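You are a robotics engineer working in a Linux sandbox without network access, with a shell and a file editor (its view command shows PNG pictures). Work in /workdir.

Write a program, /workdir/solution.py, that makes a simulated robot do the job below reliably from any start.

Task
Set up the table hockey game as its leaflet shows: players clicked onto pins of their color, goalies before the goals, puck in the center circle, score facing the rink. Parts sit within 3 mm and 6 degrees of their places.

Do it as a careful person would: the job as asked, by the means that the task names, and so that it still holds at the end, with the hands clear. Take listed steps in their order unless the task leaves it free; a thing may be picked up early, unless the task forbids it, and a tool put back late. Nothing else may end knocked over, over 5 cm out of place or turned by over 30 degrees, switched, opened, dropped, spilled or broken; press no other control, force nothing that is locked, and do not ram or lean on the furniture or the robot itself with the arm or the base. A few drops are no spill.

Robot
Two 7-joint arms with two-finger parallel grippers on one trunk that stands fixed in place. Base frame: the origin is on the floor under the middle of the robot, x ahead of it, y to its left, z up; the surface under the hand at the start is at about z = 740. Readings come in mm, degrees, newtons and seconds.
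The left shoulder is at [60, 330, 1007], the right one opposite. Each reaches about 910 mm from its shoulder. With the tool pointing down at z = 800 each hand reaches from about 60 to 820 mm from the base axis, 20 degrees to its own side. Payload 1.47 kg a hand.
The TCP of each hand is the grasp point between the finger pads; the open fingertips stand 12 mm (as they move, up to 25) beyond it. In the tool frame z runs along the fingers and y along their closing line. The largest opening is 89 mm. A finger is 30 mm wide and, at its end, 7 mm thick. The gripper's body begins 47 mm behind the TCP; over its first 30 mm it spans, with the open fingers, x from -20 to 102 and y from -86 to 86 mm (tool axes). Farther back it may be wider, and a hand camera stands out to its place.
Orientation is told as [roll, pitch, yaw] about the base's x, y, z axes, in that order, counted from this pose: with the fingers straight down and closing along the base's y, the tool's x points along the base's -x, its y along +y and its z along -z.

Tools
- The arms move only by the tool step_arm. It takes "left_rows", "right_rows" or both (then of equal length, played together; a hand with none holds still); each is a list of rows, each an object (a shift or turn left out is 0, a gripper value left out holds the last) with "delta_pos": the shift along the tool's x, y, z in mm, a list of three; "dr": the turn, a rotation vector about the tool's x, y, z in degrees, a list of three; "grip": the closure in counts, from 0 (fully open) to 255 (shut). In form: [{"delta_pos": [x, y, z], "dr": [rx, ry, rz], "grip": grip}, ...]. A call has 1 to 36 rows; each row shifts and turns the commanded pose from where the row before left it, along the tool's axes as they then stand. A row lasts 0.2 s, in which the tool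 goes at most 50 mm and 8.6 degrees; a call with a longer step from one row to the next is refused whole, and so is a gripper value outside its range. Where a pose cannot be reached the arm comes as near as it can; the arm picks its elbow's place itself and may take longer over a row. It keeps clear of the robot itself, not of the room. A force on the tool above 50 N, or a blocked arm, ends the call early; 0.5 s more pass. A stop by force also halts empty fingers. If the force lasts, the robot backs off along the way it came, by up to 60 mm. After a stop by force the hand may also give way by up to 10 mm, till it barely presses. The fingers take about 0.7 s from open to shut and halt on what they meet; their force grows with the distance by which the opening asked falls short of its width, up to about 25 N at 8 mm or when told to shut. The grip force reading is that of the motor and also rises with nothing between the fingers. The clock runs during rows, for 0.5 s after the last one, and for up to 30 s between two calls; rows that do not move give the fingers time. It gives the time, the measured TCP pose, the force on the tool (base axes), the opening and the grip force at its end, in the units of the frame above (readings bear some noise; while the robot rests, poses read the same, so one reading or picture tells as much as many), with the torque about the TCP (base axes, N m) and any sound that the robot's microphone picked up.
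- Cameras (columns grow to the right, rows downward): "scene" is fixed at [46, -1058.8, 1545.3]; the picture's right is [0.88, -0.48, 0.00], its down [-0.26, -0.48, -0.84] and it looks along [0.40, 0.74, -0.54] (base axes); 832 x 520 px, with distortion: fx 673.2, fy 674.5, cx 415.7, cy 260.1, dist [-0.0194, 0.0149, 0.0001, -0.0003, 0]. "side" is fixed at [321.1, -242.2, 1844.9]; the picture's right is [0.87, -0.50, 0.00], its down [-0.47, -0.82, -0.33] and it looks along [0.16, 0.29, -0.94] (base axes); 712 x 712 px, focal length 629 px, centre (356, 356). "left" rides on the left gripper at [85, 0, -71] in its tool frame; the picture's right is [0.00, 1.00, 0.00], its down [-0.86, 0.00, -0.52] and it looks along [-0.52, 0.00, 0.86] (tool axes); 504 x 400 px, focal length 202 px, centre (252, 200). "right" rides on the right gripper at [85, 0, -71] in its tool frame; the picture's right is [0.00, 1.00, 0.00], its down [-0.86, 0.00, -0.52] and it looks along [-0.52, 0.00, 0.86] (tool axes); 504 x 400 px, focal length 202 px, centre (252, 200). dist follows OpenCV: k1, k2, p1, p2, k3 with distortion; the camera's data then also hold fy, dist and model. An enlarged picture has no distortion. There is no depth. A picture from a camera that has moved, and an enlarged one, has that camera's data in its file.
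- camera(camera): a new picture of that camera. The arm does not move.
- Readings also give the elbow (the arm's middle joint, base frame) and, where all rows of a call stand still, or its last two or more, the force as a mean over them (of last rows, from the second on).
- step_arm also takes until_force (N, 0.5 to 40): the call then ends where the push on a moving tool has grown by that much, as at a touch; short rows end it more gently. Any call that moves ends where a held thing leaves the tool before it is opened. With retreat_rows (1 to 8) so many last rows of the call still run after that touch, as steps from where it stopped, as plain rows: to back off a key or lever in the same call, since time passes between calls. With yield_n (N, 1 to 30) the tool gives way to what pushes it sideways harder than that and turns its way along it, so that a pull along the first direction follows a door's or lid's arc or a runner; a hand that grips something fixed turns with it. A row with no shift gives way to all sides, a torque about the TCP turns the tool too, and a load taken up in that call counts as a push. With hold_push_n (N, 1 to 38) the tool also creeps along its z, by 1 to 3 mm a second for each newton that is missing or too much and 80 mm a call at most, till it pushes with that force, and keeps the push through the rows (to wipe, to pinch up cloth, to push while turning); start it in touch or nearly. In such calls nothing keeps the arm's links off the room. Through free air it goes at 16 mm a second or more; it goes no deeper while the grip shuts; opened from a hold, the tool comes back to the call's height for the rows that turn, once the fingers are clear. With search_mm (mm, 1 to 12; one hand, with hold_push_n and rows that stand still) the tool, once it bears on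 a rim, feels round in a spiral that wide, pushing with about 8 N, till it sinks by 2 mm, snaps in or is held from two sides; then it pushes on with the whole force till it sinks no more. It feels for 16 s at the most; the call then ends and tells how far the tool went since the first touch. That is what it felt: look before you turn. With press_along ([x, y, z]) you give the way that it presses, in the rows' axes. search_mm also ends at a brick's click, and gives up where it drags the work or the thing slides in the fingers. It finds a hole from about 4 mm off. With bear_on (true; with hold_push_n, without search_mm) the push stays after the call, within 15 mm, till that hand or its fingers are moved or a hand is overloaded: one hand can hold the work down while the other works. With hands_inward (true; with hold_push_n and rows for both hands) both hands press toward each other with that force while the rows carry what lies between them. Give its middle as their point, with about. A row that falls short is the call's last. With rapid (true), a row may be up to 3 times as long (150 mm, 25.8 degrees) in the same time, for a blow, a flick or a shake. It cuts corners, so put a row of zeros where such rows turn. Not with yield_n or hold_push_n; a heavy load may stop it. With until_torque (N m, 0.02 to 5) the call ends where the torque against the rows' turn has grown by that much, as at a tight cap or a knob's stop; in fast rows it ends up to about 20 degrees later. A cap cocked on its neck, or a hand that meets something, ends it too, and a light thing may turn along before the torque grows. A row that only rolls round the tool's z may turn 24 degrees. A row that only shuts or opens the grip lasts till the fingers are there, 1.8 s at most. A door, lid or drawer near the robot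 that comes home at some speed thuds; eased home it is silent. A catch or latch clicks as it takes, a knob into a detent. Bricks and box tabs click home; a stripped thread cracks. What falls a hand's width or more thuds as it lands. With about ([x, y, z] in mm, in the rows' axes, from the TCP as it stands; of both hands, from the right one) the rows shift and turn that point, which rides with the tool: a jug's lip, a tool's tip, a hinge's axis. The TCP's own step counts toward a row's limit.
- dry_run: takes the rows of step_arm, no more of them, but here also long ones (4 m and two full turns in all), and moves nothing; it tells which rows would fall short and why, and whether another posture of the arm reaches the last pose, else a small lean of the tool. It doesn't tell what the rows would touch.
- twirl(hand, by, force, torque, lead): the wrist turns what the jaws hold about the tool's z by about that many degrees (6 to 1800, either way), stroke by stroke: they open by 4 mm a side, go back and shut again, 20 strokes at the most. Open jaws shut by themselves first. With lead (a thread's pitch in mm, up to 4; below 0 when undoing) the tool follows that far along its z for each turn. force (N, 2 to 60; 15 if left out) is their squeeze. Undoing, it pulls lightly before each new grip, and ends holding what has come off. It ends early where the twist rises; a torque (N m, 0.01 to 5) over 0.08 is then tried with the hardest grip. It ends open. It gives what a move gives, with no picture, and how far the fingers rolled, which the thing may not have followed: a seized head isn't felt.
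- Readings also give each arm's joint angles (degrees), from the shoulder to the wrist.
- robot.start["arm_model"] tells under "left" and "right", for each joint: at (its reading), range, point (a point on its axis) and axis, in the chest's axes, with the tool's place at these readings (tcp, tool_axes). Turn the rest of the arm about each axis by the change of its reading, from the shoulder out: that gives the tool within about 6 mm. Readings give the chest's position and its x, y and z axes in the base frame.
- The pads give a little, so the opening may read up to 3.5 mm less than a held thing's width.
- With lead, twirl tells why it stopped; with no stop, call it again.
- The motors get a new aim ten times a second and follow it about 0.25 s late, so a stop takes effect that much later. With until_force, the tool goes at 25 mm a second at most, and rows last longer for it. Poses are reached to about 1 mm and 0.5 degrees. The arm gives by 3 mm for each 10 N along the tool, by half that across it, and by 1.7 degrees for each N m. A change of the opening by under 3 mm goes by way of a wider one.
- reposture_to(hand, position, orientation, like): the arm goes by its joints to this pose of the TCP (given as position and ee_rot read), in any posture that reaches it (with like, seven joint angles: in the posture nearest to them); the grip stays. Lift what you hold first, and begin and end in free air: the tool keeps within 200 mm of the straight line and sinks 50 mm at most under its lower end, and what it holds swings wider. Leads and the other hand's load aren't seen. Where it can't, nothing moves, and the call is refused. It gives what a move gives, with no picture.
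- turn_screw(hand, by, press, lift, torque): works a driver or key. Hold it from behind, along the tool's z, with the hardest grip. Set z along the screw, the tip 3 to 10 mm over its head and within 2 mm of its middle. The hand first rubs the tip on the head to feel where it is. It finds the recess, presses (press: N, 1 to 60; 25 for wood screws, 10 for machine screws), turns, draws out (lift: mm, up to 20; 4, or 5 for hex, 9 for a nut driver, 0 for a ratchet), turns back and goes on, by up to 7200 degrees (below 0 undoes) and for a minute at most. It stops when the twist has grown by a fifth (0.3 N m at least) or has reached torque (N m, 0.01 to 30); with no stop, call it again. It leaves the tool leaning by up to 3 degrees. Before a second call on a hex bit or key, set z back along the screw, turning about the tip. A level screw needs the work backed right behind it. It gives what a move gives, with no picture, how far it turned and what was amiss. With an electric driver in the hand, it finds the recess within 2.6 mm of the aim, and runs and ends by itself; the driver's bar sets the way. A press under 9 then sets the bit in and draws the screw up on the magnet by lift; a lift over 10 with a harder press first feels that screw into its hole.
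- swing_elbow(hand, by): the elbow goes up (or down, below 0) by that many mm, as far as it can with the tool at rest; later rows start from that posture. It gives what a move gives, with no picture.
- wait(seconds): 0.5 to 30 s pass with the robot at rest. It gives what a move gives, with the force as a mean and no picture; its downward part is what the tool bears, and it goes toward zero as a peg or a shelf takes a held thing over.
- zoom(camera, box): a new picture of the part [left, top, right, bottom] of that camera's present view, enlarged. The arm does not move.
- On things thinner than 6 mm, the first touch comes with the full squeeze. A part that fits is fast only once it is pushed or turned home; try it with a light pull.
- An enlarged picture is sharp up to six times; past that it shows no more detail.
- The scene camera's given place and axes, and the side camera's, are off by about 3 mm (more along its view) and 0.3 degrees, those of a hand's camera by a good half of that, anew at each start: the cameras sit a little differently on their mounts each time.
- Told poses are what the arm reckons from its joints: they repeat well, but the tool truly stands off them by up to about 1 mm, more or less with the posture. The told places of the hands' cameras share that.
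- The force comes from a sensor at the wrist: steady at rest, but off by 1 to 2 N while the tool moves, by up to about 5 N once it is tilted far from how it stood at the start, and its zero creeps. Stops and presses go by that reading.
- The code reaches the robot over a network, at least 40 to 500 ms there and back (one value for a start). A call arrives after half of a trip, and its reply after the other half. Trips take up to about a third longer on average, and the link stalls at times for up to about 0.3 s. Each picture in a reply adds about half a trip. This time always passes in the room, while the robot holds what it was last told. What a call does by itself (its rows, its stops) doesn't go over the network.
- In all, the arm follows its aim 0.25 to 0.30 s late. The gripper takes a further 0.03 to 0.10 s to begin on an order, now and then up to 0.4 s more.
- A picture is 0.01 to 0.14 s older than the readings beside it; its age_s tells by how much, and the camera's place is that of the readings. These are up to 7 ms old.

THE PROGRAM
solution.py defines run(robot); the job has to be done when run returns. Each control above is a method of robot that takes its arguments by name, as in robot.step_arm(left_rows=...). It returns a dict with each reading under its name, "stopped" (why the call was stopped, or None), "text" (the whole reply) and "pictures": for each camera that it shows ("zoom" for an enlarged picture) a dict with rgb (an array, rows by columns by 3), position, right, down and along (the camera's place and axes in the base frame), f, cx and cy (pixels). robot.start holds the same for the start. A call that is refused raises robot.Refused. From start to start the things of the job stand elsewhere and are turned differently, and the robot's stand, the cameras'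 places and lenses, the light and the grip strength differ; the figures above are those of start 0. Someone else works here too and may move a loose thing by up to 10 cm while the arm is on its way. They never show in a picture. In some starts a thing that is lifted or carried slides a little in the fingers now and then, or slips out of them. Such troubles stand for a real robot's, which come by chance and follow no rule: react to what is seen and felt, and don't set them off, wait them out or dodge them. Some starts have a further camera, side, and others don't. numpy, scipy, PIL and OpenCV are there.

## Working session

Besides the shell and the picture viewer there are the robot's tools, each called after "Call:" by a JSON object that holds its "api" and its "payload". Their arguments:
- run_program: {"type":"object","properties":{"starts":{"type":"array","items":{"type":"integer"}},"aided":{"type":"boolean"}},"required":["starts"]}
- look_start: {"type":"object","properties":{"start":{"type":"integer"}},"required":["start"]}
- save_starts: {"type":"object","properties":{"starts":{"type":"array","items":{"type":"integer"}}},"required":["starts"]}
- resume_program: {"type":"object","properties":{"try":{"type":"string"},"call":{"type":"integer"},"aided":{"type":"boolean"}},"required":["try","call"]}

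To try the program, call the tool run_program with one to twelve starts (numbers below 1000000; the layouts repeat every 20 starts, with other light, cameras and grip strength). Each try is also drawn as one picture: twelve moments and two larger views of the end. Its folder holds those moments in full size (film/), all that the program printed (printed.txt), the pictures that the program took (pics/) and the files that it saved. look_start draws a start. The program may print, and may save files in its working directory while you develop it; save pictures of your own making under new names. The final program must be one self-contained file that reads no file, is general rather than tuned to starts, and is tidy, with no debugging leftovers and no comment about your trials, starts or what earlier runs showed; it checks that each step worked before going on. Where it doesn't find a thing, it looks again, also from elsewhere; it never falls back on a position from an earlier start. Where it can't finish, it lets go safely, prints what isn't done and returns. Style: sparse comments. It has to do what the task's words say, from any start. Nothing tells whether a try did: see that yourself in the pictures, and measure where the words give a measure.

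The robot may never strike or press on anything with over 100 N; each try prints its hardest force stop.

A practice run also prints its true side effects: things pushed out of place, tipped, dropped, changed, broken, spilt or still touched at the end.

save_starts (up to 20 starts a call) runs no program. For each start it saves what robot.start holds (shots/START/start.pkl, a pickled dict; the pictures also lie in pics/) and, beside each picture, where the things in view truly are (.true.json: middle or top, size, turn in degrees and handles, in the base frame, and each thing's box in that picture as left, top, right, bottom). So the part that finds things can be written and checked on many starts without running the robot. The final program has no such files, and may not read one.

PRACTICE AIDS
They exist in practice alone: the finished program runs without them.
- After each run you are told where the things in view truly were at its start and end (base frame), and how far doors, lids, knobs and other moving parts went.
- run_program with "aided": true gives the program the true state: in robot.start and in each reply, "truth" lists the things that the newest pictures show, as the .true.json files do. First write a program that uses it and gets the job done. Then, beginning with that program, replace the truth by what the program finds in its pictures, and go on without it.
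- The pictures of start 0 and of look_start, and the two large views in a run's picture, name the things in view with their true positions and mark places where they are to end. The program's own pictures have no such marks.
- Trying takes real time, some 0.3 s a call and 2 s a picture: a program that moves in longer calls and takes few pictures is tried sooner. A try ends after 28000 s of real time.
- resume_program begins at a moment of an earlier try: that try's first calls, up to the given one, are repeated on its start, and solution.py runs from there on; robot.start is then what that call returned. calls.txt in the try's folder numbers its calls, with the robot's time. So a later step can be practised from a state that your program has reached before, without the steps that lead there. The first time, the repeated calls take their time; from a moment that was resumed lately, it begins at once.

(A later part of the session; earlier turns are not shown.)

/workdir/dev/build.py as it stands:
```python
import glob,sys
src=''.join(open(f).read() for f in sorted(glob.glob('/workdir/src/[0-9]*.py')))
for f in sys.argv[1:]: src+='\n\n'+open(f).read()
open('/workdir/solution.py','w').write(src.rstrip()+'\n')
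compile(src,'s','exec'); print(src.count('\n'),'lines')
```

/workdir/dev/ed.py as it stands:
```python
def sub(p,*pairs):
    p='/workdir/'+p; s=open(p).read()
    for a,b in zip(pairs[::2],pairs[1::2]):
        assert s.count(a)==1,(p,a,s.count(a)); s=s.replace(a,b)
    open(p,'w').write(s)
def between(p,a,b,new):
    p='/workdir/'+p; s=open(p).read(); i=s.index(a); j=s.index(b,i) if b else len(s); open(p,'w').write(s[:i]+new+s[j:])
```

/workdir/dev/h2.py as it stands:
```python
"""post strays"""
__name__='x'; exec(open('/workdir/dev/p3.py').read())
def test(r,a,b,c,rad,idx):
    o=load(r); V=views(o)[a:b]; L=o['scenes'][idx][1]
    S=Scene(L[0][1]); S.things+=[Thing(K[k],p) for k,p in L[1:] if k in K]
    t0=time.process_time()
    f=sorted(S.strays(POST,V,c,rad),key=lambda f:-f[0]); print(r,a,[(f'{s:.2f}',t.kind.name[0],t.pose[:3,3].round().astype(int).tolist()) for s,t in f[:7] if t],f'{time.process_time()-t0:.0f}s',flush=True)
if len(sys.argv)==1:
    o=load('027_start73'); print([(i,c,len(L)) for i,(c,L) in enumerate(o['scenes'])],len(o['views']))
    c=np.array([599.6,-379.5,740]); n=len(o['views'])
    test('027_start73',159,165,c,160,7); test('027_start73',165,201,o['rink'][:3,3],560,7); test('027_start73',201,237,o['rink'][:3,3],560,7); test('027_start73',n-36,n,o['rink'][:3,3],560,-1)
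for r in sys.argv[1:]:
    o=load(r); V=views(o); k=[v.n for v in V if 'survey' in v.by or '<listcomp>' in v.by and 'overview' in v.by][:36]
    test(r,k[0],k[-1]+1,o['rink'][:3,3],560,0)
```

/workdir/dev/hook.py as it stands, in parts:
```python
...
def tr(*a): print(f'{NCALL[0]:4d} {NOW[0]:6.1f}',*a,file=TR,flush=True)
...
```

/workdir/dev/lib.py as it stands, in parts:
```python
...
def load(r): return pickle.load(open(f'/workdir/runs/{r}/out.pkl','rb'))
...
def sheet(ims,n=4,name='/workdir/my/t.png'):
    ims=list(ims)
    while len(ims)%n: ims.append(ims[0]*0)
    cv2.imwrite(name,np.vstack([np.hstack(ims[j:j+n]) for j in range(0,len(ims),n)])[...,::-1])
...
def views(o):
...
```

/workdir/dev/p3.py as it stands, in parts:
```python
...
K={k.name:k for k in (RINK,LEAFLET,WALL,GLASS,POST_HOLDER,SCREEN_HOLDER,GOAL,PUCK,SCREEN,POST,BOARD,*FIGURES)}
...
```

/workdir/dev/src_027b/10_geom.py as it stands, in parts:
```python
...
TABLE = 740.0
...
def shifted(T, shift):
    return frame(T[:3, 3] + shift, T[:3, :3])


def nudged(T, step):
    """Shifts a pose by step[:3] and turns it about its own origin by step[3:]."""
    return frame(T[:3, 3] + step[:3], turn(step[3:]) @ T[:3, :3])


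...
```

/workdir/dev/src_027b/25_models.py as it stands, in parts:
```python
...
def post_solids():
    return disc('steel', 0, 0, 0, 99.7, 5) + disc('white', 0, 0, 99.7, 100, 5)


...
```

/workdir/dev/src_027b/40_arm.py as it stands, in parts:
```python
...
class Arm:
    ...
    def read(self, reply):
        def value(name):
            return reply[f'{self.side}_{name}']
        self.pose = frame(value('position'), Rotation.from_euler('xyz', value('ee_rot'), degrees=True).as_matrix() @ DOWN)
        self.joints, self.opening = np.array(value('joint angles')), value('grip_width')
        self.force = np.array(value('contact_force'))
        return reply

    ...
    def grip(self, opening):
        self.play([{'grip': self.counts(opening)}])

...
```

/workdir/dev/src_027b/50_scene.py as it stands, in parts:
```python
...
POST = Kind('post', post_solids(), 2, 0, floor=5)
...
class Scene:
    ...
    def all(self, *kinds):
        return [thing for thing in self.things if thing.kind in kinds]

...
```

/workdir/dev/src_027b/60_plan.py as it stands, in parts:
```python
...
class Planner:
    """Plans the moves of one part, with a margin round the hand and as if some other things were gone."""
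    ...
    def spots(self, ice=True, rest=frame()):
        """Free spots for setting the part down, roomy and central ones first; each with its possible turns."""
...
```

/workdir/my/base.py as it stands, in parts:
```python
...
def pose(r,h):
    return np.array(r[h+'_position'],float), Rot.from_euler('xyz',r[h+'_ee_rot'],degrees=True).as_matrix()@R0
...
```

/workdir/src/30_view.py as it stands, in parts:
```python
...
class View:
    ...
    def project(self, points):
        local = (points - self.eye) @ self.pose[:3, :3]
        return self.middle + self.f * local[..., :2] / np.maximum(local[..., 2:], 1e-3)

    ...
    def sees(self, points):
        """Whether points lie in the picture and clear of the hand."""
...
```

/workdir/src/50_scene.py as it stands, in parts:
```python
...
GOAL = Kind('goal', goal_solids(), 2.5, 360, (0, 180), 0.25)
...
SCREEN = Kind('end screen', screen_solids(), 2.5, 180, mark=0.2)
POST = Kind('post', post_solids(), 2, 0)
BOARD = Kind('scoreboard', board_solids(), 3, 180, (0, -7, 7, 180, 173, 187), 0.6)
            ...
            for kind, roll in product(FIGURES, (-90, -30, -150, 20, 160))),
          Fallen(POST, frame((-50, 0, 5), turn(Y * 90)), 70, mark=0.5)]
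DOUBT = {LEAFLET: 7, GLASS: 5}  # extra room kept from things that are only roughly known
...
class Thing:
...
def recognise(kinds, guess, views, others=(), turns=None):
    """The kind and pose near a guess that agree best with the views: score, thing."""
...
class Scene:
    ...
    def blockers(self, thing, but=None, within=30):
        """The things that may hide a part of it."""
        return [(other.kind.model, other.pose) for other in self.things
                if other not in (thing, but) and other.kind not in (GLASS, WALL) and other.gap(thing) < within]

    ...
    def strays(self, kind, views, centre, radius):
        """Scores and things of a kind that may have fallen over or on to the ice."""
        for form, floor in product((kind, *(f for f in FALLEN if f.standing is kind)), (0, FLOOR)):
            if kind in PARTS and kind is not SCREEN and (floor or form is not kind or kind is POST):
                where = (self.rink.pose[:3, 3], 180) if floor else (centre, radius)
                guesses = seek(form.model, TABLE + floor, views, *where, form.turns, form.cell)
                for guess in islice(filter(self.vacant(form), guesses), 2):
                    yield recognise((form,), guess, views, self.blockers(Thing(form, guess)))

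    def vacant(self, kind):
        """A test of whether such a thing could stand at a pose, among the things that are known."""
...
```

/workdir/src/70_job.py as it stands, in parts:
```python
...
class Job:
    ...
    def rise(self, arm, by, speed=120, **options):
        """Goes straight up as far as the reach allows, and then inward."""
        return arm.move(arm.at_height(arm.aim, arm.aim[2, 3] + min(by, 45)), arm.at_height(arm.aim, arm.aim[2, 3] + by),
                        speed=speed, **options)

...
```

View /workdir/my/t.png

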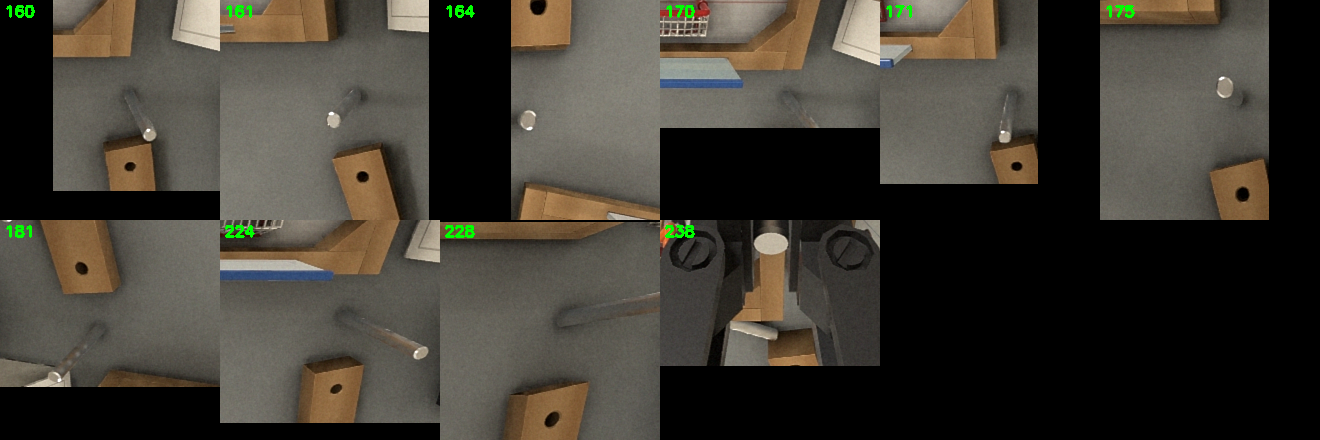

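```bash
cd /workdir; export OMP_NUM_THREADS=1 OPENBLAS_NUM_THREADS=1; cat dev/drop2.py
python3 - <<'E'
exec(open('/workdir/dev/ed.py').read())
p='src/50_scene.py'
sub(p,"islice(filter(self.vacant(form), guesses), 2)","islice(filter(self.vacant(form), guesses), 2 if form.turns else 12)")
E
python3 dev/h2.py; python3 dev/h2.py 026_start60 026_start61 026_start62 026_start63; grep -n "post" runs/026_start6[0-3]/trace.txt | grep "rec " | cut -c1-120
```

```text
_rise=Job.rise; DROPS={'goal':1,'figure':4}
def rise(self,arm,by,speed=120,**o):
    if caller()=='take' and arm.load:
        k='goal' if arm.load.kind is GOAL else 'figure' if arm.load.kind in FIGURES else None
        c=self.scene.rink.pose[:2,3]
        if DROPS.get(k) and (k!='goal' or round((c.sum()-50)/50)%2):
            DROPS[k]-=1; h=(45,35,45,25)[DROPS[k]]; tr('SETBACK FORCED DROP',arm.load.kind.name,h)
            _rise(self,arm,h,60); arm.grip(arm.opening+14); _rise(self,arm,40,60); arm.grip(0); return True
    return _rise(self,arm,by,speed,**o)
Job.rise=rise
[(0, 83, 27), (1, 102, 27), (2, 116, 27), (3, 153, 27), (4, 175, 27), (5, 209, 27), (6, 229, 27), (7, 249, 27), (8, 270, 27), (9, 533, 26), (10, 590, 26), (11, 647, 26)] 240
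027_start73 159 [('0.72', 'p', [603, -425, 740]), ('0.63', 'f', [449, -184, 756]), ('0.54', 'f', [465, -184, 756]), ('0.39', 'p', [394, -248, 756]), ('0.38', 'p', [422, -258, 756]), ('0.36', 'p', [643, -505, 740]), ('0.36', 'p', [436, -271, 756])] 2s
027_start73 165 [('0.58', 'p', [604, -426, 740]), ('0.52', 'f', [858, -695, 740]), ('0.50', 'f', [416, -101, 756]), ('0.35', 'p', [839, -314, 740]), ('0.34', 'p', [531, -142, 756]), ('0.32', 'f', [473, -231, 756]), ('0.32', 'p', [382, -229, 756])] 8s
027_start73 201 [('0.61', 'p', [604, -425, 740]), ('0.57', 'f', [415, -111, 756]), ('0.45', 'f', [871, -325, 740]), ('0.37', 'p', [556, -238, 756]), ('0.35', 'f', [380, -55, 756]), ('0.34', 'p', [379, -209, 756]), ('0.33', 'p', [231, -155, 740])] 7s
027_start73 204 [('0.59', 'p', [603, -425, 740]), ('0.57', 'f', [415, -112, 756]), ('0.52', 'p', [848, 32, 740]), ('0.42', 'f', [857, -26, 740]), ('0.35', 'f', [380, -55, 756]), ('0.35', 'p', [627, -48, 740]), ('0.35', 'p', [556, -238, 756])] 7s
026_start60 6 [('0.36', 'p', [940, 41, 740]), ('0.36', 'p', [710, -38, 740]), ('0.35', 'f', [956, 101, 740]), ('0.29', 'p', [491, 33, 756]), ('0.27', 'p', [763, -496, 740]), ('0.27', 'p', [667, 90, 756]), ('0.25', 'f', [472, -473, 740])] 9s
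runs/026_start60/trace.txt:188: 371  755.6   rec confirm post v 97 [-0.2 -0.4  0. ] 0.86
runs/026_start60/trace.txt:199: 390  798.2   rec confirm post v 100 [ 0.4 -0.2  0. ] 0.85
runs/026_start60/trace.txt:221: 431  879.1   rec refresh post v 106 [0.2 0.5 0. ] 0.84
runs/026_start60/trace.txt:238: 441  897.6   rec refresh post v 112 [-0.3  0.2  0. ] 0.84
runs/026_start62/trace.txt:191: 371  851.8   rec confirm post v 97 [ 0.1 -0.4  0. ] 0.87
runs/026_start62/trace.txt:203: 391  902.2   rec confirm post v 100 [ 0.3 -0.4 -0. ] 0.79
runs/026_start62/trace.txt:225: 428  980.3   rec refresh post v 106 [-0.3 -0.4  0. ] 0.91
runs/026_start62/trace.txt:242: 438 1002.0   rec refresh post v 112 [ 0.5 -0.2  0. ] 0.91
runs/026_start63/trace.txt:186: 358  858.0   rec confirm post v 98 [ 0.5 -0.7  0. ] 0.76
runs/026_start63/trace.txt:198: 376  906.0   rec confirm post v 101 [ 0.3 -0.6  0. ] 0.61
runs/026_start63/trace.txt:221: 416 1003.2   rec refresh post v 107 [-0.1 -0.2  0. ] 0.92
runs/026_start63/trace.txt:238: 426 1025.4   rec refresh post v 113 [-0.6  0.1  0. ] 0.91Traceback (most recent call last):
  File "/workdir/dev/h2.py", line 13, in <module>
    o=load(r); V=views(o); k=[v.n for v in V if 'survey' in v.by or '<listcomp>' in v.by and 'overview' in v.by][:36]
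  File "<string>", line 5, in load
FileNotFoundError: [Errno 2] No such file or directory: '/workdir/runs/026_start61/out.pkl'
```

```bash
cd /workdir; export OMP_NUM_THREADS=1 OPENBLAS_NUM_THREADS=1; cat dev/b8.py; cat > dev/h4.py <<'E'
__name__='x'; exec(open('/workdir/dev/p3.py').read())
out=[]
for f in sorted(glob.glob('/workdir/runs/02[4-7]_start*/out.pkl')):
    r=f.split('/')[-2]; o=load(r); c0,L=o['scenes'][0]; o['views']=[d for d in o['views'] if d['call']<=c0 and 'overview' in d['by']]; V=views(o)
    S=Scene(L[0][1]); S.things+=[Thing(K[k],p) for k,p in L[1:] if k in K]
    sc=[recognise((POST,),t.pose,V,S.blockers(t))[0] for t in S.all(POST)]
    for t in S.all(POST): S.things.remove(t)
    out.append(min(sc)); print(r[-2:],np.round(sc,2),end=' ',flush=True)
print(sorted(np.round(out,2))[:6])
E
python3 dev/h4.py
```

```text
__name__='x'; exec(open('/workdir/dev/p3.py').read())
for r in sys.argv[1:]:
    o=load(r); V=views(o); S0=[v for v in V if 'survey' in v.by and 'begin' in v.by]
    if not S0: S0=[v for v in V if 'overview' in v.by][:36]
    T=[np.array(t['centre'][:2]) for k,_,L in o['truth'] for t in L if t['name']=='toy scoreboard'][0]
    S=scene_of(r); S.things=[t for t in S.things if t.kind is not BOARD]; vac=S.vacant(BOARD); out=[]
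    for k,guess in enumerate(islice(filter(vac,S.guesses(BOARD,S0,S.rink.pose[:3,3],510)),10)):
        s,t=recognise((BOARD,),guess,S0,S.blockers(Thing(BOARD,guess)))
        d0,d=norm(guess[:2,3]-T),norm(t.pose[:2,3]-T) if t else 999
        out.append((s,f'#{k} {s:.2f}'+(f' ({d0:.0f}>{d:.0f}mm)' if d0<70 else '')))
    print(r[:3],r[9:],' | '.join(x for _,x in sorted(out,reverse=True)[:3]),flush=True)
27 [0.75 0.7 ] 37 [0.62 0.62] 38 [0.79 0.71] 39 [0.63 0.64] 41 [0.69 0.66] 49 [0.76 0.74] 53 [0.67 0.76] 54 [0.67 0.69] 55 [0.65 0.62] 56 [0.55 0.61] 37 [0.61 0.68] 38 [0.77 0.74] 41 [0.69 0.66] 42 [0.65 0.7 ] 43 [0.65 0.73] 46 [0.63 0.65] 52 [0.69 0.72] 55 [0.64 0.61] 56 [0.54 0.6 ] 57 [0.69 0.74] 60 [0.67 0.68] 62 [0.73 0.74] 63 [0.72 0.75] 64 [0.83 0.75] 65 [0.68 0.72] 66 [0.68 0.68] 68 [0.77 0.66] 70 [0.69 0.63] 71 [0.68 0.71] 72 [0.64 0.68] 61 [0.63 0.6 ] 67 [0.76 0.71] 69 [0.69 0.68] 73 [0.75 0.75] 74 [0.61 0.63] 75 [0.71 0.66] 76 [0.74 0.77] 77 [0.76 0.76] 78 [0.66 0.57] 79 [0.73 0.72] [np.float64(0.54), np.float64(0.55), np.float64(0.57), np.float64(0.6), np.float64(0.61), np.float64(0.61)]
```

```bash
cd /workdir; export OMP_NUM_THREADS=1 OPENBLAS_NUM_THREADS=1
python3 - <<'E'
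exec(open('/workdir/dev/ed.py').read())
p='src/50_scene.py'
sub(p,"post_solids(), 2, 0)","post_solids(), 2, 0, mark=0.42)")
sub(p,"70, mark=0.5)]","70, mark=0.7)]")
E
cat > dev/drop3.py <<'E'
_travel=Job.travel; DROPS=[14,0]
def travel(self,arm,goal,opening=None):
    if arm.load and arm.load.kind is POST and DROPS and arm.load.pose[2,3]>TABLE+2:
        tilt=DROPS.pop(); tr('SETBACK FORCED DROP post',tilt)
        P=Planner(self.scene,self.arms,0,Thing(GOAL,arm.load.pose))
        stop=next(P.spots(ice=False))[0].pose
        T=nudged(shifted(arm.aim,(stop-arm.load.pose)[:3,3]+Z*5),np.r_[0,0,0,tilt,0,0])
        _travel(self,arm,T); arm.grip(arm.opening+14); self.rise(arm,40,60); arm.grip(0); return True
    return _travel(self,arm,goal,opening)
Job.travel=travel
_ls=leaflet_steps
def leaflet_steps(rink): return _ls(rink)[5:]
E
python3 dev/build.py dev/hook.py dev/drop3.py
```

```text
1649 lines
```

Call:
{"api": "run_program", "payload": {"starts": [80,81,82,83,84,85], "aided": true}}

```text
start 80: the program ran to its end; ended at 561 s after 301 calls; force stops 0; side effects: none; picture: runs/028_start80/film.png
truly, at the start (base frame, mm): toy goal middle [736.0, 111.0, 759.0], turned 0.0 degrees; end screen middle [759.0, 397.0, 778.0], turned -91.0 degrees; scoreboard post middle [716.0, -378.0, 795.0], turned -105.0 degrees; toy goal middle [790.0, -249.0, 759.0], turned -77.0 degrees; end screen middle [709.0, 398.0, 778.0], turned -91.0 degrees; scoreboard post middle [730.0, -324.0, 795.0], turned -105.0 degrees; toy scoreboard middle [557.0, -328.0, 763.0], turned 1.0 degrees; toy puck middle [506.0, 320.0, 745.0], turned 175.0 degrees; purple toy goalie middle [444.0, 345.0, 772.0], turned 48.0 degrees; purple toy skater middle [388.0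, 254.0, 772.0], turned -99.0 degrees; purple toy skater middle [462.0, 413.0, 772.0], turned 41.0 degrees; purple toy skater middle [521.0, 434.0, 772.0], turned -60.0 degrees; purple toy skater middle [382.0, 203.0, 772.0], turned -98.0 degrees; purple toy skater middle [657.0, 347.0, 772.0], turned -170.0 degrees; orange toy goalie middle [731.0, -60.0, 772.0], turned -65.0 degrees; orange toy skater middle [391.0, -98.0, 772.0], turned -116.0 degrees
truly, at the end (base frame, mm): toy goal middle [736.0, 111.0, 759.0], turned 0.0 degrees; end screen middle [759.0, 397.0, 778.0], turned -91.0 degrees; scoreboard post middle [686.0, 70.0, 810.0], turned -104.0 degrees; toy goal middle [790.0, -249.0, 759.0], turned -77.0 degrees; end screen middle [709.0, 398.0, 778.0], turned -91.0 degrees; scoreboard post middle [394.0, 96.0, 790.0], turned -27.0 degrees; toy scoreboard middle [557.0, -328.0, 763.0], turned 1.0 degrees; toy puck middle [500.0, 324.0, 745.0], turned 175.0 degrees; purple toy goalie middle [444.0, 345.0, 772.0], turned 48.0 degrees; purple toy skater middle [388.0, 254.0, 772.0], turned -99.0 degrees; purple toy skater middle [462.0, 413.0, 772.0], turned 41.0 degrees; purple toy skater middle [521.0, 434.0, 772.0], turned -60.0 degrees; purple toy skater middle [382.0, 203.0, 772.0], turned -98.0 degrees; purple toy skater middle [657.0, 347.0, 772.0], turned -170.0 degrees; orange toy goalie middle [731.0, -60.0, 772.0], turned -65.0 degrees; orange toy skater middle [391.0, -98.0, 772.0], turned -116.0 degrees
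Looking again: the post slipped out.
Looking again: the post is not where it was.
Looking again: the post slipped out.
Not done: post, scoreboard

start 81: the program ran to its end; ended at 586 s after 288 calls; force stops 0; side effects: none; picture: runs/028_start81/film.png
truly, at the start (base frame, mm): toy goal middle [454.0, 161.0, 759.0], turned -97.0 degrees; end screen middle [608.0, 241.0, 778.0], turned -85.0 degrees; scoreboard post middle [646.0, -468.0, 795.0], turned -123.0 degrees; toy goal middle [320.0, -517.0, 759.0], turned -119.0 degrees; end screen middle [558.0, 237.0, 778.0], turned -85.0 degrees; scoreboard post middle [677.0, -422.0, 795.0], turned -123.0 degrees; toy scoreboard middle [558.0, -437.0, 763.0], turned -76.0 degrees; toy puck middle [491.0, 256.0, 745.0], turned 79.0 degrees; purple toy goalie middle [298.0, 31.0, 772.0], turned 154.0 degrees; purple toy skater middle [440.0, 274.0, 772.0], turned -108.0 degrees; purple toy skater middle [690.0, 186.0, 772.0], turned -177.0 degrees; purple toy skater middle [389.0, 216.0, 772.0], turned -89.0 degrees; purple toy skater middle [340.0, 264.0, 772.0], turned 26.0 degrees; purple toy skater middle [324.0, 133.0, 772.0], turned -151.0 degrees; orange toy goalie middle [364.0, -406.0, 772.0], turned -94.0 degrees; orange toy skater middle [455.0, -388.0, 772.0], turned 70.0 degrees
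truly, at the end (base frame, mm): toy goal middle [454.0, 161.0, 759.0], turned -97.0 degrees; end screen middle [608.0, 241.0, 778.0], turned -85.0 degrees; scoreboard post middle [586.0, -160.0, 810.0], turned 176.0 degrees; toy goal middle [320.0, -518.0, 759.0], turned -118.0 degrees; end screen middle [558.0, 237.0, 778.0], turned -85.0 degrees; scoreboard post middle [309.0, -486.0, 745.0], turned -113.0 degrees; toy scoreboard middle [558.0, -437.0, 763.0], turned -76.0 degrees; toy puck middle [491.0, 256.0, 745.0], turned 79.0 degrees; purple toy goalie middle [298.0, 31.0, 772.0], turned 154.0 degrees; purple toy skater middle [440.0, 274.0, 772.0], turned -108.0 degrees; purple toy skater middle [690.0, 186.0, 772.0], turned -177.0 degrees; purple toy skater middle [389.0, 216.0, 772.0], turned -89.0 degrees; purple toy skater middle [340.0, 264.0, 772.0], turned 26.0 degrees; purple toy skater middle [324.0, 133.0, 772.0], turned -151.0 degrees; orange toy goalie middle [359.0, -344.0, 754.0], turned -16.0 degrees; orange toy skater middle [455.0, -388.0, 772.0], turned 70.0 degrees
Looking again: the post slipped out.
Looking again: the post slipped out.
Looking again: the post is not where it was.
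Looking again: the fallen orange goalie could not be gripped.
Not done: post, scoreboard

start 82: the program ran to its end; ended at 442 s after 195 calls; force stops 0; side effects: none; picture: runs/028_start82/film.png
truly, at the start (base frame, mm): toy goal middle [342.0, 322.0, 759.0], turned 178.0 degrees; end screen middle [551.0, 372.0, 778.0], turned -90.0 degrees; scoreboard post middle [495.0, -277.0, 795.0], turned -88.0 degrees; toy goal middle [233.0, -194.0, 759.0], turned 158.0 degrees; end screen middle [501.0, 372.0, 778.0], turned -90.0 degrees; scoreboard post middle [493.0, -222.0, 795.0], turned -88.0 degrees; toy scoreboard middle [567.0, -302.0, 763.0], turned 98.0 degrees; toy puck middle [439.0, 479.0, 745.0], turned 146.0 degrees; purple toy goalie middle [243.0, 45.0, 772.0], turned -147.0 degrees; purple toy skater middle [298.0, 424.0, 772.0], turned 122.0 degrees; purple toy skater middle [499.0, 485.0, 772.0], turned 15.0 degrees; purple toy skater middle [246.0, 298.0, 772.0], turned -93.0 degrees; purple toy skater middle [646.0, 321.0, 772.0], turned 53.0 degrees; purple toy skater middle [251.0, 239.0, 772.0], turned -66.0 degrees; orange toy goalie middle [317.0, -270.0, 772.0], turned 132.0 degrees; orange toy skater middle [655.0, -226.0, 772.0], turned -3.0 degrees
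truly, at the end (base frame, mm): toy goal middle [342.0, 322.0, 759.0], turned 178.0 degrees; end screen middle [551.0, 372.0, 778.0], turned -90.0 degrees; scoreboard post middle [411.0, 294.0, 790.0], turned -88.0 degrees; toy goal middle [233.0, -194.0, 759.0], turned 158.0 degrees; end screen middle [501.0, 372.0, 778.0], turned -90.0 degrees; scoreboard post middle [476.0, 305.0, 745.0], turned 23.0 degrees; toy scoreboard middle [567.0, -302.0, 763.0], turned 98.0 degrees; toy puck middle [439.0, 479.0, 745.0], turned 146.0 degrees; purple toy goalie middle [243.0, 45.0, 772.0], turned -147.0 degrees; purple toy skater middle [298.0, 424.0, 772.0], turned 122.0 degrees; purple toy skater middle [499.0, 485.0, 772.0], turned 15.0 degrees; purple toy skater middle [246.0, 298.0, 772.0], turned -93.0 degrees; purple toy skater middle [646.0, 321.0, 772.0], turned 53.0 degrees; purple toy skater middle [251.0, 239.0, 772.0], turned -66.0 degrees; orange toy goalie middle [317.0, -270.0, 772.0], turned 132.0 degrees; orange toy skater middle [655.0, -226.0, 772.0], turned -3.0 degrees
Looking again: the post slipped out.
Looking again: the post slipped out.
Looking again: the post could not be gripped.
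Looking again: the post is not where it was.
Not done: post, post, scoreboard

start 83: the program ran to its end; ended at 530 s after 229 calls; force stops 0; side effects: none; picture: runs/028_start83/film.png
truly, at the start (base frame, mm): toy goal middle [517.0, 208.0, 759.0], turned -138.0 degrees; end screen middle [655.0, 195.0, 778.0], turned -96.0 degrees; scoreboard post middle [655.0, -483.0, 795.0], turned -90.0 degrees; toy goal middle [554.0, -519.0, 759.0], turned 172.0 degrees; end screen middle [606.0, 200.0, 778.0], turned -96.0 degrees; scoreboard post middle [655.0, -427.0, 795.0], turned -90.0 degrees; toy scoreboard middle [805.0, -379.0, 763.0], turned -14.0 degrees; toy puck middle [803.0, 190.0, 745.0], turned 138.0 degrees; purple toy goalie middle [627.0, 303.0, 772.0], turned -6.0 degrees; purple toy skater middle [815.0, 276.0, 772.0], turned -159.0 degrees; purple toy skater middle [348.0, 9.0, 772.0], turned -73.0 degrees; purple toy skater middle [351.0, 79.0, 772.0], turned 161.0 degrees; purple toy skater middle [444.0, 279.0, 772.0], turned 58.0 degrees; purple toy skater middle [337.0, 276.0, 772.0], turned 144.0 degrees; orange toy goalie middle [708.0, -358.0, 772.0], turned 145.0 degrees; orange toy skater middle [497.0, -375.0, 772.0], turned 124.0 degrees
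truly, at the end (base frame, mm): toy goal middle [517.0, 208.0, 759.0], turned -138.0 degrees; end screen middle [655.0, 195.0, 778.0], turned -96.0 degrees; scoreboard post middle [637.0, -80.0, 810.0], turned -160.0 degrees; toy goal middle [554.0, -519.0, 759.0], turned 172.0 degrees; end screen middle [606.0, 200.0, 778.0], turned -96.0 degrees; scoreboard post middle [637.0, -160.0, 810.0], turned 148.0 degrees; toy scoreboard middle [636.0, -120.0, 867.0], turned -90.0 degrees; toy puck middle [803.0, 190.0, 745.0], turned 138.0 degrees; purple toy goalie middle [627.0, 303.0, 772.0], turned -6.0 degrees; purple toy skater middle [815.0, 276.0, 772.0], turned -159.0 degrees; purple toy skater middle [348.0, 9.0, 772.0], turned -73.0 degrees; purple toy skater middle [351.0, 79.0, 772.0], turned 161.0 degrees; purple toy skater middle [444.0, 279.0, 772.0], turned 58.0 degrees; purple toy skater middle [337.0, 276.0, 772.0], turned 144.0 degrees; orange toy goalie middle [708.0, -358.0, 772.0], turned 145.0 degrees; orange toy skater middle [497.0, -375.0, 772.0], turned 124.0 degrees
Looking again: the post slipped out.
Looking again: the post slipped out.
The game is set up.

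start 84: the program ran to its end; ended at 447 s after 242 calls; force stops 0; side effects: none; picture: runs/028_start84/film.png
truly, at the start (base frame, mm): toy goal middle [683.0, 110.0, 759.0], turned 131.0 degrees; end screen middle [573.0, 145.0, 778.0], turned -90.0 degrees; scoreboard post middle [579.0, -514.0, 795.0], turned -98.0 degrees; toy goal middle [739.0, -443.0, 759.0], turned 107.0 degrees; end screen middle [523.0, 145.0, 778.0], turned -90.0 degrees; scoreboard post middle [587.0, -459.0, 795.0], turned -98.0 degrees; toy scoreboard middle [689.0, -550.0, 763.0], turned -160.0 degrees; toy puck middle [341.0, 90.0, 745.0], turned -23.0 degrees; purple toy goalie middle [427.0, 208.0, 772.0], turned 32.0 degrees; purple toy skater middle [628.0, 184.0, 772.0], turned 21.0 degrees; purple toy skater middle [792.0, 157.0, 772.0], turned -10.0 degrees; purple toy skater middle [400.0, 83.0, 772.0], turned 83.0 degrees; purple toy skater middle [291.0, 130.0, 772.0], turned 15.0 degrees; purple toy skater middle [372.0, 186.0, 772.0], turned -3.0 degrees; orange toy goalie middle [346.0, -502.0, 772.0], turned 169.0 degrees; orange toy skater middle [560.0, -610.0, 772.0], turned 109.0 degrees
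truly, at the end (base frame, mm): toy goal middle [683.0, 110.0, 759.0], turned 131.0 degrees; end screen middle [573.0, 145.0, 778.0], turned -90.0 degrees; scoreboard post middle [466.0, -568.0, 745.0], turned -177.0 degrees; toy goal middle [739.0, -443.0, 759.0], turned 107.0 degrees; end screen middle [523.0, 145.0, 778.0], turned -90.0 degrees; scoreboard post middle [372.0, -556.0, 745.0], turned 0.0 degrees; toy scoreboard middle [689.0, -550.0, 763.0], turned -160.0 degrees; toy puck middle [341.0, 90.0, 745.0], turned -23.0 degrees; purple toy goalie middle [427.0, 208.0, 772.0], turned 32.0 degrees; purple toy skater middle [628.0, 184.0, 772.0], turned 21.0 degrees; purple toy skater middle [792.0, 157.0, 772.0], turned -10.0 degrees; purple toy skater middle [400.0, 83.0, 772.0], turned 83.0 degrees; purple toy skater middle [291.0, 130.0, 772.0], turned 15.0 degrees; purple toy skater middle [372.0, 186.0, 772.0], turned -3.0 degrees; orange toy goalie middle [346.0, -502.0, 772.0], turned 169.0 degrees; orange toy skater middle [560.0, -610.0, 772.0], turned 109.0 degrees
Looking again: the post slipped out.
Looking again: the post slipped out.
Not done: post, post, scoreboard

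start 85: the program ran to its end; ended at 574 s after 280 calls; force stops 0; side effects: none; picture: runs/028_start85/film.png
truly, at the start (base frame, mm): toy goal middle [310.0, 310.0, 759.0], turned 163.0 degrees; end screen middle [625.0, 366.0, 778.0], turned -74.0 degrees; scoreboard post middle [555.0, -333.0, 795.0], turned -90.0 degrees; toy goal middle [493.0, -345.0, 759.0], turned -14.0 degrees; end screen middle [577.0, 352.0, 778.0], turned -74.0 degrees; scoreboard post middle [555.0, -277.0, 795.0], turned -90.0 degrees; toy scoreboard middle [395.0, -413.0, 763.0], turned -4.0 degrees; toy puck middle [480.0, 279.0, 745.0], turned 146.0 degrees; purple toy goalie middle [584.0, 183.0, 772.0], turned -66.0 degrees; purple toy skater middle [379.0, 420.0, 772.0], turned -93.0 degrees; purple toy skater middle [241.0, 349.0, 772.0], turned 119.0 degrees; purple toy skater middle [240.0, 429.0, 772.0], turned 129.0 degrees; purple toy skater middle [240.0, 54.0, 772.0], turned -23.0 degrees; purple toy skater middle [225.0, 200.0, 772.0], turned -42.0 degrees; orange toy goalie middle [610.0, -408.0, 772.0], turned -131.0 degrees; orange toy skater middle [435.0, -236.0, 772.0], turned -158.0 degrees
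truly, at the end (base frame, mm): toy goal middle [310.0, 310.0, 759.0], turned 163.0 degrees; end screen middle [625.0, 366.0, 778.0], turned -74.0 degrees; scoreboard post middle [537.0, -10.0, 810.0], turned -168.0 degrees; toy goal middle [493.0, -345.0, 759.0], turned -14.0 degrees; end screen middle [577.0, 352.0, 778.0], turned -74.0 degrees; scoreboard post middle [421.0, 286.0, 765.0], turned -120.0 degrees; toy scoreboard middle [395.0, -413.0, 763.0], turned -4.0 degrees; toy puck middle [480.0, 279.0, 745.0], turned 146.0 degrees; purple toy goalie middle [584.0, 183.0, 772.0], turned -66.0 degrees; purple toy skater middle [379.0, 420.0, 772.0], turned -93.0 degrees; purple toy skater middle [241.0, 349.0, 772.0], turned 119.0 degrees; purple toy skater middle [240.0, 429.0, 772.0], turned 129.0 degrees; purple toy skater middle [240.0, 54.0, 772.0], turned -23.0 degrees; purple toy skater middle [225.0, 200.0, 772.0], turned -42.0 degrees; orange toy goalie middle [610.0, -408.0, 772.0], turned -131.0 degrees; orange toy skater middle [435.0, -236.0, 772.0], turned -158.0 degrees
Looking again: the post slipped out.
Looking again: the post slipped out.
Looking again: the post is not where it was.
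Not done: post, scoreboard
```

```bash
cd /workdir; for s in 80 81 82 84 85; do echo == $s; grep "SETBACK\|MOVE\|FOUND\|rec confirm\|rec <gen\|rec strays" runs/028_start$s/trace.txt | sed -E 's/ +/ /g' | cut -c1-150 | awk '!/rec strays/ || $NF>0.4'; done
```

```text
== 80
 83 133.6 FOUND 27 lacking [] 45s
 83 133.6 MOVE post right cost 1.2 from [ 715.8 -378.1 744.9] yaw 75.6 lean 0.0 to [686.1 -9.7 759.9] yaw -179.9 lean 0.0 depth 20 grip [ 2.1 0. 91.7]
 86 172.5 rec confirm post v 46 [ 0.2 -0.4 0. ] 0.86
 90 179.9 SETBACK FORCED DROP post 0
 94 187.0 SETBACK the post slipped out (array([ 439. , -266.4, 920.9]),)
 104 205.5 rec strays post v 47 [ 0.9 -1.6 0. ] 0.42
 104 205.5 rec strays post v 47 [-2.5 -1. -0. ] 0.47
 104 205.5 rec strays fallen post v 47 [ 2.6 -0.4 -178.9] 0.42
 104 205.5 rec strays fallen post v 47 [ 2.9 -1.5 -0.1] 0.54
 104 205.5 FOUND 27 lacking [] 1s
 104 205.5 MOVE post left cost 0.2 from [ 324.5 -135.4 740. ] yaw -0.0 lean 0.0 to [686. 70.3 759.9] yaw -89.9 lean 0.0 depth 20 grip [ 0. 0. 91.9] sp
 109 223.9 rec confirm post v 53 [ 2. 2.2 -0. ] 0.06
 109 223.9 SETBACK the post is not where it was (array([ 324.5, -135.4, 790. ]),)
 121 250.7 FOUND 26 lacking ['post'] 1s
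 179 320.9 rec strays fallen post v 60 [2.7 1.1 0.8] 0.49
 179 320.9 rec strays fallen post v 60 [ -0.7 -0. 176.1] 0.50
 179 320.9 FOUND 26 lacking ['post'] 10s
 238 411.5 rec strays post v 96 [-2.2 0.3 0. ] 0.45
 238 411.5 rec strays post v 96 [ 1.8 -0.2 0. ] 0.63
 238 411.5 rec strays fallen post v 96 [ -2. 3.1 179.1] 0.45
 238 411.5 FOUND 27 lacking [] 8s
 238 411.5 MOVE post right cost 1.0 from [ 730. -324.2 744.6] yaw 75.6 lean 0.0 to [686.1 -9.7 759.9] yaw 30.1 lean 0.0 depth 20 grip [-1.8 1. 91.7] s
 240 427.6 rec confirm post v 132 [0.5 0.5 0. ] 0.83
 244 435.1 SETBACK FORCED DROP post 14
 249 445.1 SETBACK the post slipped out (array([564.1, 273. , 920.2]),)
 261 470.0 rec strays post v 133 [ 1.7 -2.1 -0. ] 0.66
 261 470.0 rec strays fallen post v 133 [ 0.2 -1. 1. ] 0.89
 261 470.0 FOUND 27 lacking [] 2s
 261 470.0 MOVE post left cost 1.0 from [ 437.9 -268.1 740. ] yaw 0.0 lean 0.0 to [686. 70.3 759.9] yaw 0.1 lean 0.0 depth 20 grip [ 0. 2.1 91.7] spin
 263 480.5 rec confirm post v 139 [ 0.6 -0.4 0. ] 0.46
 277 505.9 MOVE fallen post left cost 1.4 from [524.3 328. 740. ] yaw 51.1 lean 0.0 to [389.8 93.6 789.9] yaw -106.0 lean 90.0 depth 0 grip [22.2 -0. 
 279 513.0 rec confirm fallen post v 142 [-0.1 0.3 -0.1] 0.70
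 300 551.9 rec strays fallen post v 144 [ 0.6 -1.2 -0. ] 0.75
 300 551.9 rec strays fallen post v 144 [-0.2 2.3 -1.4] 0.48
 300 551.9 rec strays fallen post v 144 [ 1.5 -0.4 -180. ] 0.47
 300 551.9 FOUND 27 lacking [] 2s
 300 551.9 NO MOVE
== 81
 83 149.0 FOUND 27 lacking [] 46s
 83 149.0 MOVE post right cost 0.2 from [ 645.5 -468.8 745.1] yaw 56.4 lean 0.0 to [586.1 -80. 760.1] yaw -89.9 lean 0.0 depth 20 grip [ 0. 0. 91.9] s
 86 188.7 rec confirm post v 46 [-0.4 -0. 0. ] 0.84
 90 197.6 SETBACK FORCED DROP post 0
 94 205.5 SETBACK the post slipped out (array([ 405.5, -462.8, 922.2]),)
 105 228.2 rec strays post v 47 [-0.1 0.9 0. ] 0.52
 105 228.2 rec strays fallen post v 47 [ 0.9 0.9 -1.4] 0.47
 105 228.2 FOUND 27 lacking [] 1s
 105 228.2 MOVE post right cost 0.0 from [ 405.4 -461.9 740. ] yaw 0.0 lean 0.0 to [ 586.3 -160. 760.1] yaw -59.9 lean 0.0 depth 20 grip [ 0. -0. 91.9
 107 239.7 rec confirm post v 53 [0.3 0.5 0. ] 0.55
 121 267.9 MOVE post right cost 0.0 from [ 676.4 -422. 745.1] yaw 56.4 lean 0.0 to [585.6 -79.9 760.1] yaw -90.1 lean 0.0 depth 20 grip [-0. -0. 91.9]
 123 271.6 rec confirm post v 56 [0.5 0.8 0. ] 0.81
 127 280.1 SETBACK FORCED DROP post 14
 131 288.3 SETBACK the post slipped out (array([ 403.6, -462.8, 922.4]),)
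 141 305.0 rec strays post v 57 [-0.3 -1.3 0. ] 0.49
 141 305.0 rec strays fallen post v 57 [ 0.9 0.2 -0.4] 0.73
 141 305.0 FOUND 27 lacking [] 9s
 141 305.0 MOVE post right cost 0.0 from [ 365.3 -356.1 740. ] yaw 0.0 lean 0.0 to [585.6 -79.9 760.1] yaw -0.1 lean 0.0 depth 20 grip [ 0. 0. 91.9] s
 143 323.5 rec confirm post v 63 [-0.5 1.1 -0. ] 0.16
 143 323.5 SETBACK the post is not where it was (array([ 365.3, -356.1, 790. ]),)
 153 339.4 rec strays post v 64 [-0. -0.5 -0. ] 0.55
 153 339.4 rec strays fallen post v 64 [ -0.4 1.3 179.4] 0.89
 153 339.4 FOUND 27 lacking [] 2s
 153 339.4 NO MOVE
 153 339.4 NO MOVE
 211 436.0 FOUND 27 lacking [] 0s
 211 436.0 NO MOVE
 211 436.0 NO MOVE
 270 534.8 FOUND 27 lacking [] 0s
 270 534.8 MOVE fallen orange goalie right cost 18.1 from [ 360. -338.9 740.1] yaw 161.0 lean 0.0 to [ 359.1 -411.1 740.1] yaw -0.1 lean 0.0 depth 0 g
 272 545.2 rec confirm fallen orange goalie v 142 [ 0.7 -0.5 5.1] 0.38
 275 551.0 SETBACK the fallen orange goalie could not be gripped (array([ 359.2, -344.6, 749.2]),)
 286 572.5 FOUND 27 lacking [] 0s
 286 572.5 NO MOVE
 286 572.5 NO MOVE
== 82
 83 122.4 FOUND 27 lacking [] 51s
 83 122.4 MOVE post right cost 0.2 from [ 494.8 -278.6 744.6] yaw 92.3 lean 0.0 to [535.7 70.5 759.8] yaw -90.0 lean 0.0 depth 20 grip [ 0. 0. 91.9] s
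 87 161.0 rec confirm post v 46 [ 0.8 -0.2 0. ] 0.83
 91 168.1 SETBACK FORCED DROP post 0
 96 177.8 SETBACK the post slipped out (array([402.3, 272.8, 920.6]),)
 108 201.6 rec strays fallen post v 47 [-1.3 2.3 0.2] 0.71
 108 201.6 rec strays fallen post v 47 [-1.8 2.4 -2.2] 0.59
 108 201.6 FOUND 27 lacking [] 2s
 108 201.6 MOVE post right cost 0.2 from [ 492.7 -222.9 744.6] yaw 92.3 lean 0.0 to [535.7 70.5 759.8] yaw -60.0 lean 0.0 depth 20 grip [-0. -0. 91.9]
 112 214.6 rec confirm post v 53 [2.4 3.3 0. ] 0.81
 112 214.6 MOVE post right cost 0.0 from [ 495. -219.5 744.6] yaw 92.3 lean 0.0 to [535.7 70.5 759.8] yaw -90.0 lean 0.0 depth 20 grip [ 0. 0. 91.9] s
 114 216.9 rec confirm post v 54 [-0.3 -0.2 0. ] 0.85
 118 224.2 SETBACK FORCED DROP post 14
 122 232.4 SETBACK the post slipped out (array([418.9, 303.9, 922.7]),)
 134 256.6 rec strays post v 55 [-0.1 -1.1 0. ] 0.51
 134 256.6 rec strays post v 55 [ 0.1 -1.4 0. ] 0.43
 134 256.6 rec strays fallen post v 55 [ 1. 2.2 179.1] 0.62
 134 256.6 rec strays fallen post v 55 [ -1.7 3.1 178.7] 0.42
 134 256.6 FOUND 27 lacking [] 2s
 134 256.6 MOVE post left cost 0.0 from [494.8 456.8 740. ] yaw 0.0 lean 0.0 to [535.7 70.5 759.8] yaw -90.0 lean 0.0 depth 20 grip [ 0. 0. 91.9] spin
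 136 267.1 rec confirm post v 61 [ 1.9 -0.4 -0. ] 0.42
 141 275.2 SETBACK the post could not be gripped (array([496.7, 456.4, 790. ]),)
 151 287.3 rec strays post v 62 [0.5 2.5 0. ] 0.43
 151 287.3 rec strays fallen post v 62 [ 1.3 -1.2 0.7] 0.65
 151 287.3 FOUND 27 lacking [] 1s
 151 287.3 MOVE post left cost 0.0 from [469.1 314.9 740. ] yaw 0.0 lean 0.0 to [535.7 70.5 759.8] yaw -90.0 lean 0.0 depth 20 grip [ 0. 0. 91.9] spin
 153 293.2 rec confirm post v 68 [ 1. -1. -0.] 0.17
 153 293.2 SETBACK the post is not where it was (array([469.1, 314.9, 790. ]),)
 163 310.6 rec strays fallen post v 69 [ 0.6 1.8 179.2] 0.67
 163 310.6 FOUND 26 lacking ['post'] 1s
 163 310.6 MOVE fallen post right cost 2.7 from [474.4 86.8 756. ] yaw 0.2 lean 0.0 to [238.7 118.3 789.8] yaw -73.2 lean 90.0 depth 0 grip [22.2 -0. 
 167 325.8 rec confirm fallen post v 75 [-3.6 1.5 -0.5] 0.47
 167 325.8 MOVE fallen post right cost 1.8 from [470.8 88.3 756. ] yaw -0.3 lean 0.0 to [238.7 118.3 789.8] yaw -73.2 lean 90.0 depth 0 grip [22.2 -0.
 171 343.6 rec confirm fallen post v 76 [ -4.3 -1. -180. ] 0.48
 171 343.6 MOVE fallen post right cost 1.4 from [466.5 87.4 756. ] yaw 179.8 lean 0.0 to [238.7 118.3 789.8] yaw -73.2 lean 90.0 depth 0 grip [22.2 -0
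 177 366.6 rec confirm fallen post v 77 [ 1.1 -0.9 -180. ] 0.52
 177 366.6 MOVE fallen post right cost 3.3 from [467.6 86.5 756. ] yaw -0.2 lean 0.0 to [238.7 118.3 789.8] yaw -73.2 lean 90.0 depth 0 grip [22.2 -0.
 179 374.7 rec confirm fallen post v 78 [ -0.5 0.8 180. ] 0.48
 179 374.7 MOVE fallen post right cost 1.4 from [467.1 87.3 756. ] yaw 179.7 lean 0.0 to [238.7 118.3 789.8] yaw -73.2 lean 90.0 depth 0 grip [22.2 -0
 181 382.6 rec confirm fallen post v 79 [ 1.9 -0.7 180. ] 0.51
 181 382.6 MOVE fallen post right cost 3.2 from [469. 86.5 756. ] yaw -0.3 lean 0.0 to [238.7 118.3 789.8] yaw -73.2 lean 90.0 depth 0 grip [22.2 -0. 
 183 390.7 rec confirm fallen post v 80 [ -2.2 0.6 -180. ] 0.49
 183 390.7 MOVE fallen post right cost 1.4 from [466.8 87.2 756. ] yaw 179.8 lean 0.0 to [238.7 118.3 789.8] yaw -73.2 lean 90.0 depth 0 grip [22.2 -0
 185 399.1 rec confirm fallen post v 81 [ 1.4 1. 179.9] 0.52
 185 399.1 MOVE fallen post right cost 1.8 from [468.1 88.1 756. ] yaw -0.3 lean 0.0 to [238.7 118.3 789.8] yaw -73.2 lean 90.0 depth 0 grip [22.2 -0.
 187 407.2 rec confirm fallen post v 82 [ -0.7 -0.7 -179.9] 0.48
 187 407.2 MOVE fallen post right cost 1.4 from [467.5 87.4 756. ] yaw 179.8 lean 0.0 to [238.7 118.3 789.8] yaw -73.2 lean 90.0 depth 0 grip [22.2 -0
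 189 415.1 rec confirm fallen post v 83 [ 1.1 -0.9 180. ] 0.53
 189 415.1 MOVE fallen post right cost 3.2 from [468.5 86.5 756. ] yaw -0.3 lean 0.0 to [238.7 118.3 789.8] yaw -73.2 lean 90.0 depth 0 grip [22.2 -0.
 191 423.2 rec confirm fallen post v 84 [ -1.6 0.7 -180. ] 0.47
 191 423.2 MOVE fallen post right cost 1.4 from [466.9 87.2 756. ] yaw 179.8 lean 0.0 to [238.7 118.3 789.8] yaw -73.2 lean 90.0 depth 0 grip [22.2 -0
 193 431.4 rec confirm fallen post v 85 [ 1.9 -0.7 -180. ] 0.52
== 84
 82 141.7 FOUND 27 lacking [] 45s
 82 141.7 MOVE post right cost 0.2 from [ 580.5 -515.2 745. ] yaw 81.6 lean 0.0 to [ 586.1 -131.1 760.1] yaw -90.1 lean 0.0 depth 20 grip [ 0. 0. 91.9
 86 182.4 rec confirm post v 46 [-0.3 -0.3 0. ] 0.82
 90 190.6 SETBACK FORCED DROP post 0
 94 197.4 SETBACK the post slipped out (array([ 453.4, -512.3, 921.7]),)
 104 216.9 FOUND 26 lacking ['post'] 1s
 163 299.6 rec strays fallen post v 53 [-1.8 -1.3 1.4] 0.41
 163 299.6 FOUND 26 lacking ['post'] 8s
 220 390.4 rec strays fallen post v 89 [-0.5 1.8 0.6] 0.51
 220 390.4 FOUND 26 lacking ['post'] 8s
 220 390.4 MOVE post right cost 0.0 from [ 588.9 -459.9 744.9] yaw 81.6 lean 0.0 to [ 586.1 -131.1 760.1] yaw -90.1 lean 0.0 depth 20 grip [ 0. 0. 91.
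 222 408.2 rec confirm post v 125 [-0.1 0.2 0. ] 0.82
 226 416.8 SETBACK FORCED DROP post 14
 230 425.0 SETBACK the post slipped out (array([ 453.6, -512.6, 922.3]),)
 240 439.3 rec strays fallen post v 126 [ 1.2 1. -179.8] 0.55
 240 439.3 FOUND 25 lacking ['post'] 1s
== 85
 82 142.3 FOUND 27 lacking [] 40s
 82 142.3 MOVE post right cost 0.2 from [ 555.1 -332.6 745. ] yaw 89.8 lean 0.0 to [536. 69.2 760. ] yaw -90.1 lean 0.0 depth 20 grip [-0. 0. 91.9] sp
 86 182.5 rec confirm post v 46 [ 0.6 -0.6 0. ] 0.82
 90 190.9 SETBACK FORCED DROP post 0
 95 201.9 SETBACK the post slipped out (array([394.5, 279.1, 924.1]),)
 107 229.1 rec strays post v 47 [0.3 0.7 0. ] 0.50
 107 229.1 FOUND 27 lacking [] 2s
 107 229.1 MOVE post left cost 0.0 from [402.8 297.8 740. ] yaw 0.0 lean 0.0 to [535.9 -10.8 760. ] yaw -90.1 lean 0.0 depth 20 grip [-0. 0. 91.9] spi
 110 243.0 rec confirm post v 53 [-0.4 0.2 0. ] 0.41
 125 278.1 MOVE post right cost 0.2 from [ 555. -276.6 745. ] yaw 89.8 lean 0.0 to [535.9 69.7 760. ] yaw -90.0 lean 0.0 depth 20 grip [ 0. 0. 91.9] s
 129 294.4 rec confirm post v 56 [0.2 0.8 0. ] 0.84
 133 302.8 SETBACK FORCED DROP post 14
 137 312.5 SETBACK the post slipped out (array([420.5, 325.3, 922.1]),)
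 149 340.3 rec strays post v 57 [-1.3 2.6 0. ] 0.42
 149 340.3 rec strays fallen post v 57 [ 2.6 0.8 -0.1] 0.48
 149 340.3 FOUND 27 lacking [] 1s
 149 340.3 MOVE post left cost 0.0 from [557.2 207.9 740. ] yaw 0.0 lean 0.0 to [535.9 69.7 760. ] yaw -90.0 lean 0.0 depth 20 grip [-0. 0. 91.9] spin
 152 354.2 rec confirm post v 63 [-1. -0.5 -0. ] 0.09
 152 354.2 SETBACK the post is not where it was (array([557.2, 207.9, 790. ]),)
 162 371.0 FOUND 26 lacking ['post'] 2s
 220 458.9 rec strays fallen post v 70 [ -0.9 1.7 177.3] 0.51
 220 458.9 FOUND 26 lacking ['post'] 9s
 278 558.3 rec strays fallen post v 106 [ -2.7 0.7 -179.3] 0.44
 278 558.3 FOUND 26 lacking ['post'] 9s
```

```bash
cd /workdir; export OMP_NUM_THREADS=1 OPENBLAS_NUM_THREADS=1; cat > dev/h3.py <<'E'
__name__='x'; exec(open('/workdir/dev/p3.py').read())
ims=[]
for r,c,a in ((80,(524,328),133),(81,(309,-486),57),(82,(476,305),55),(84,(466,-568),47),(84,(372,-556),126),(85,(421,286),57)):
    o=load(f'028_start{r}'); V=views(o); c=np.r_[c,745.]; n=0
    for v in V[a:]:
        if v.sees(c[None])[0] and n<3:
            n+=1; im=np.ascontiguousarray(np.clip(v.rgb*1.2,0,255).astype('u1')); u=v.project(c).astype(int); im=np.pad(im,((110,110),(110,110),(0,0)))[u[1]:u[1]+220,u[0]:u[0]+220].copy(); cv2.putText(im,f'{r} {v.n}',(4,16),0,.5,(0,255,0),2); ims.append(im)
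sheet(ims,6)
E
python3 dev/h3.py
```

```text
(no output)
```

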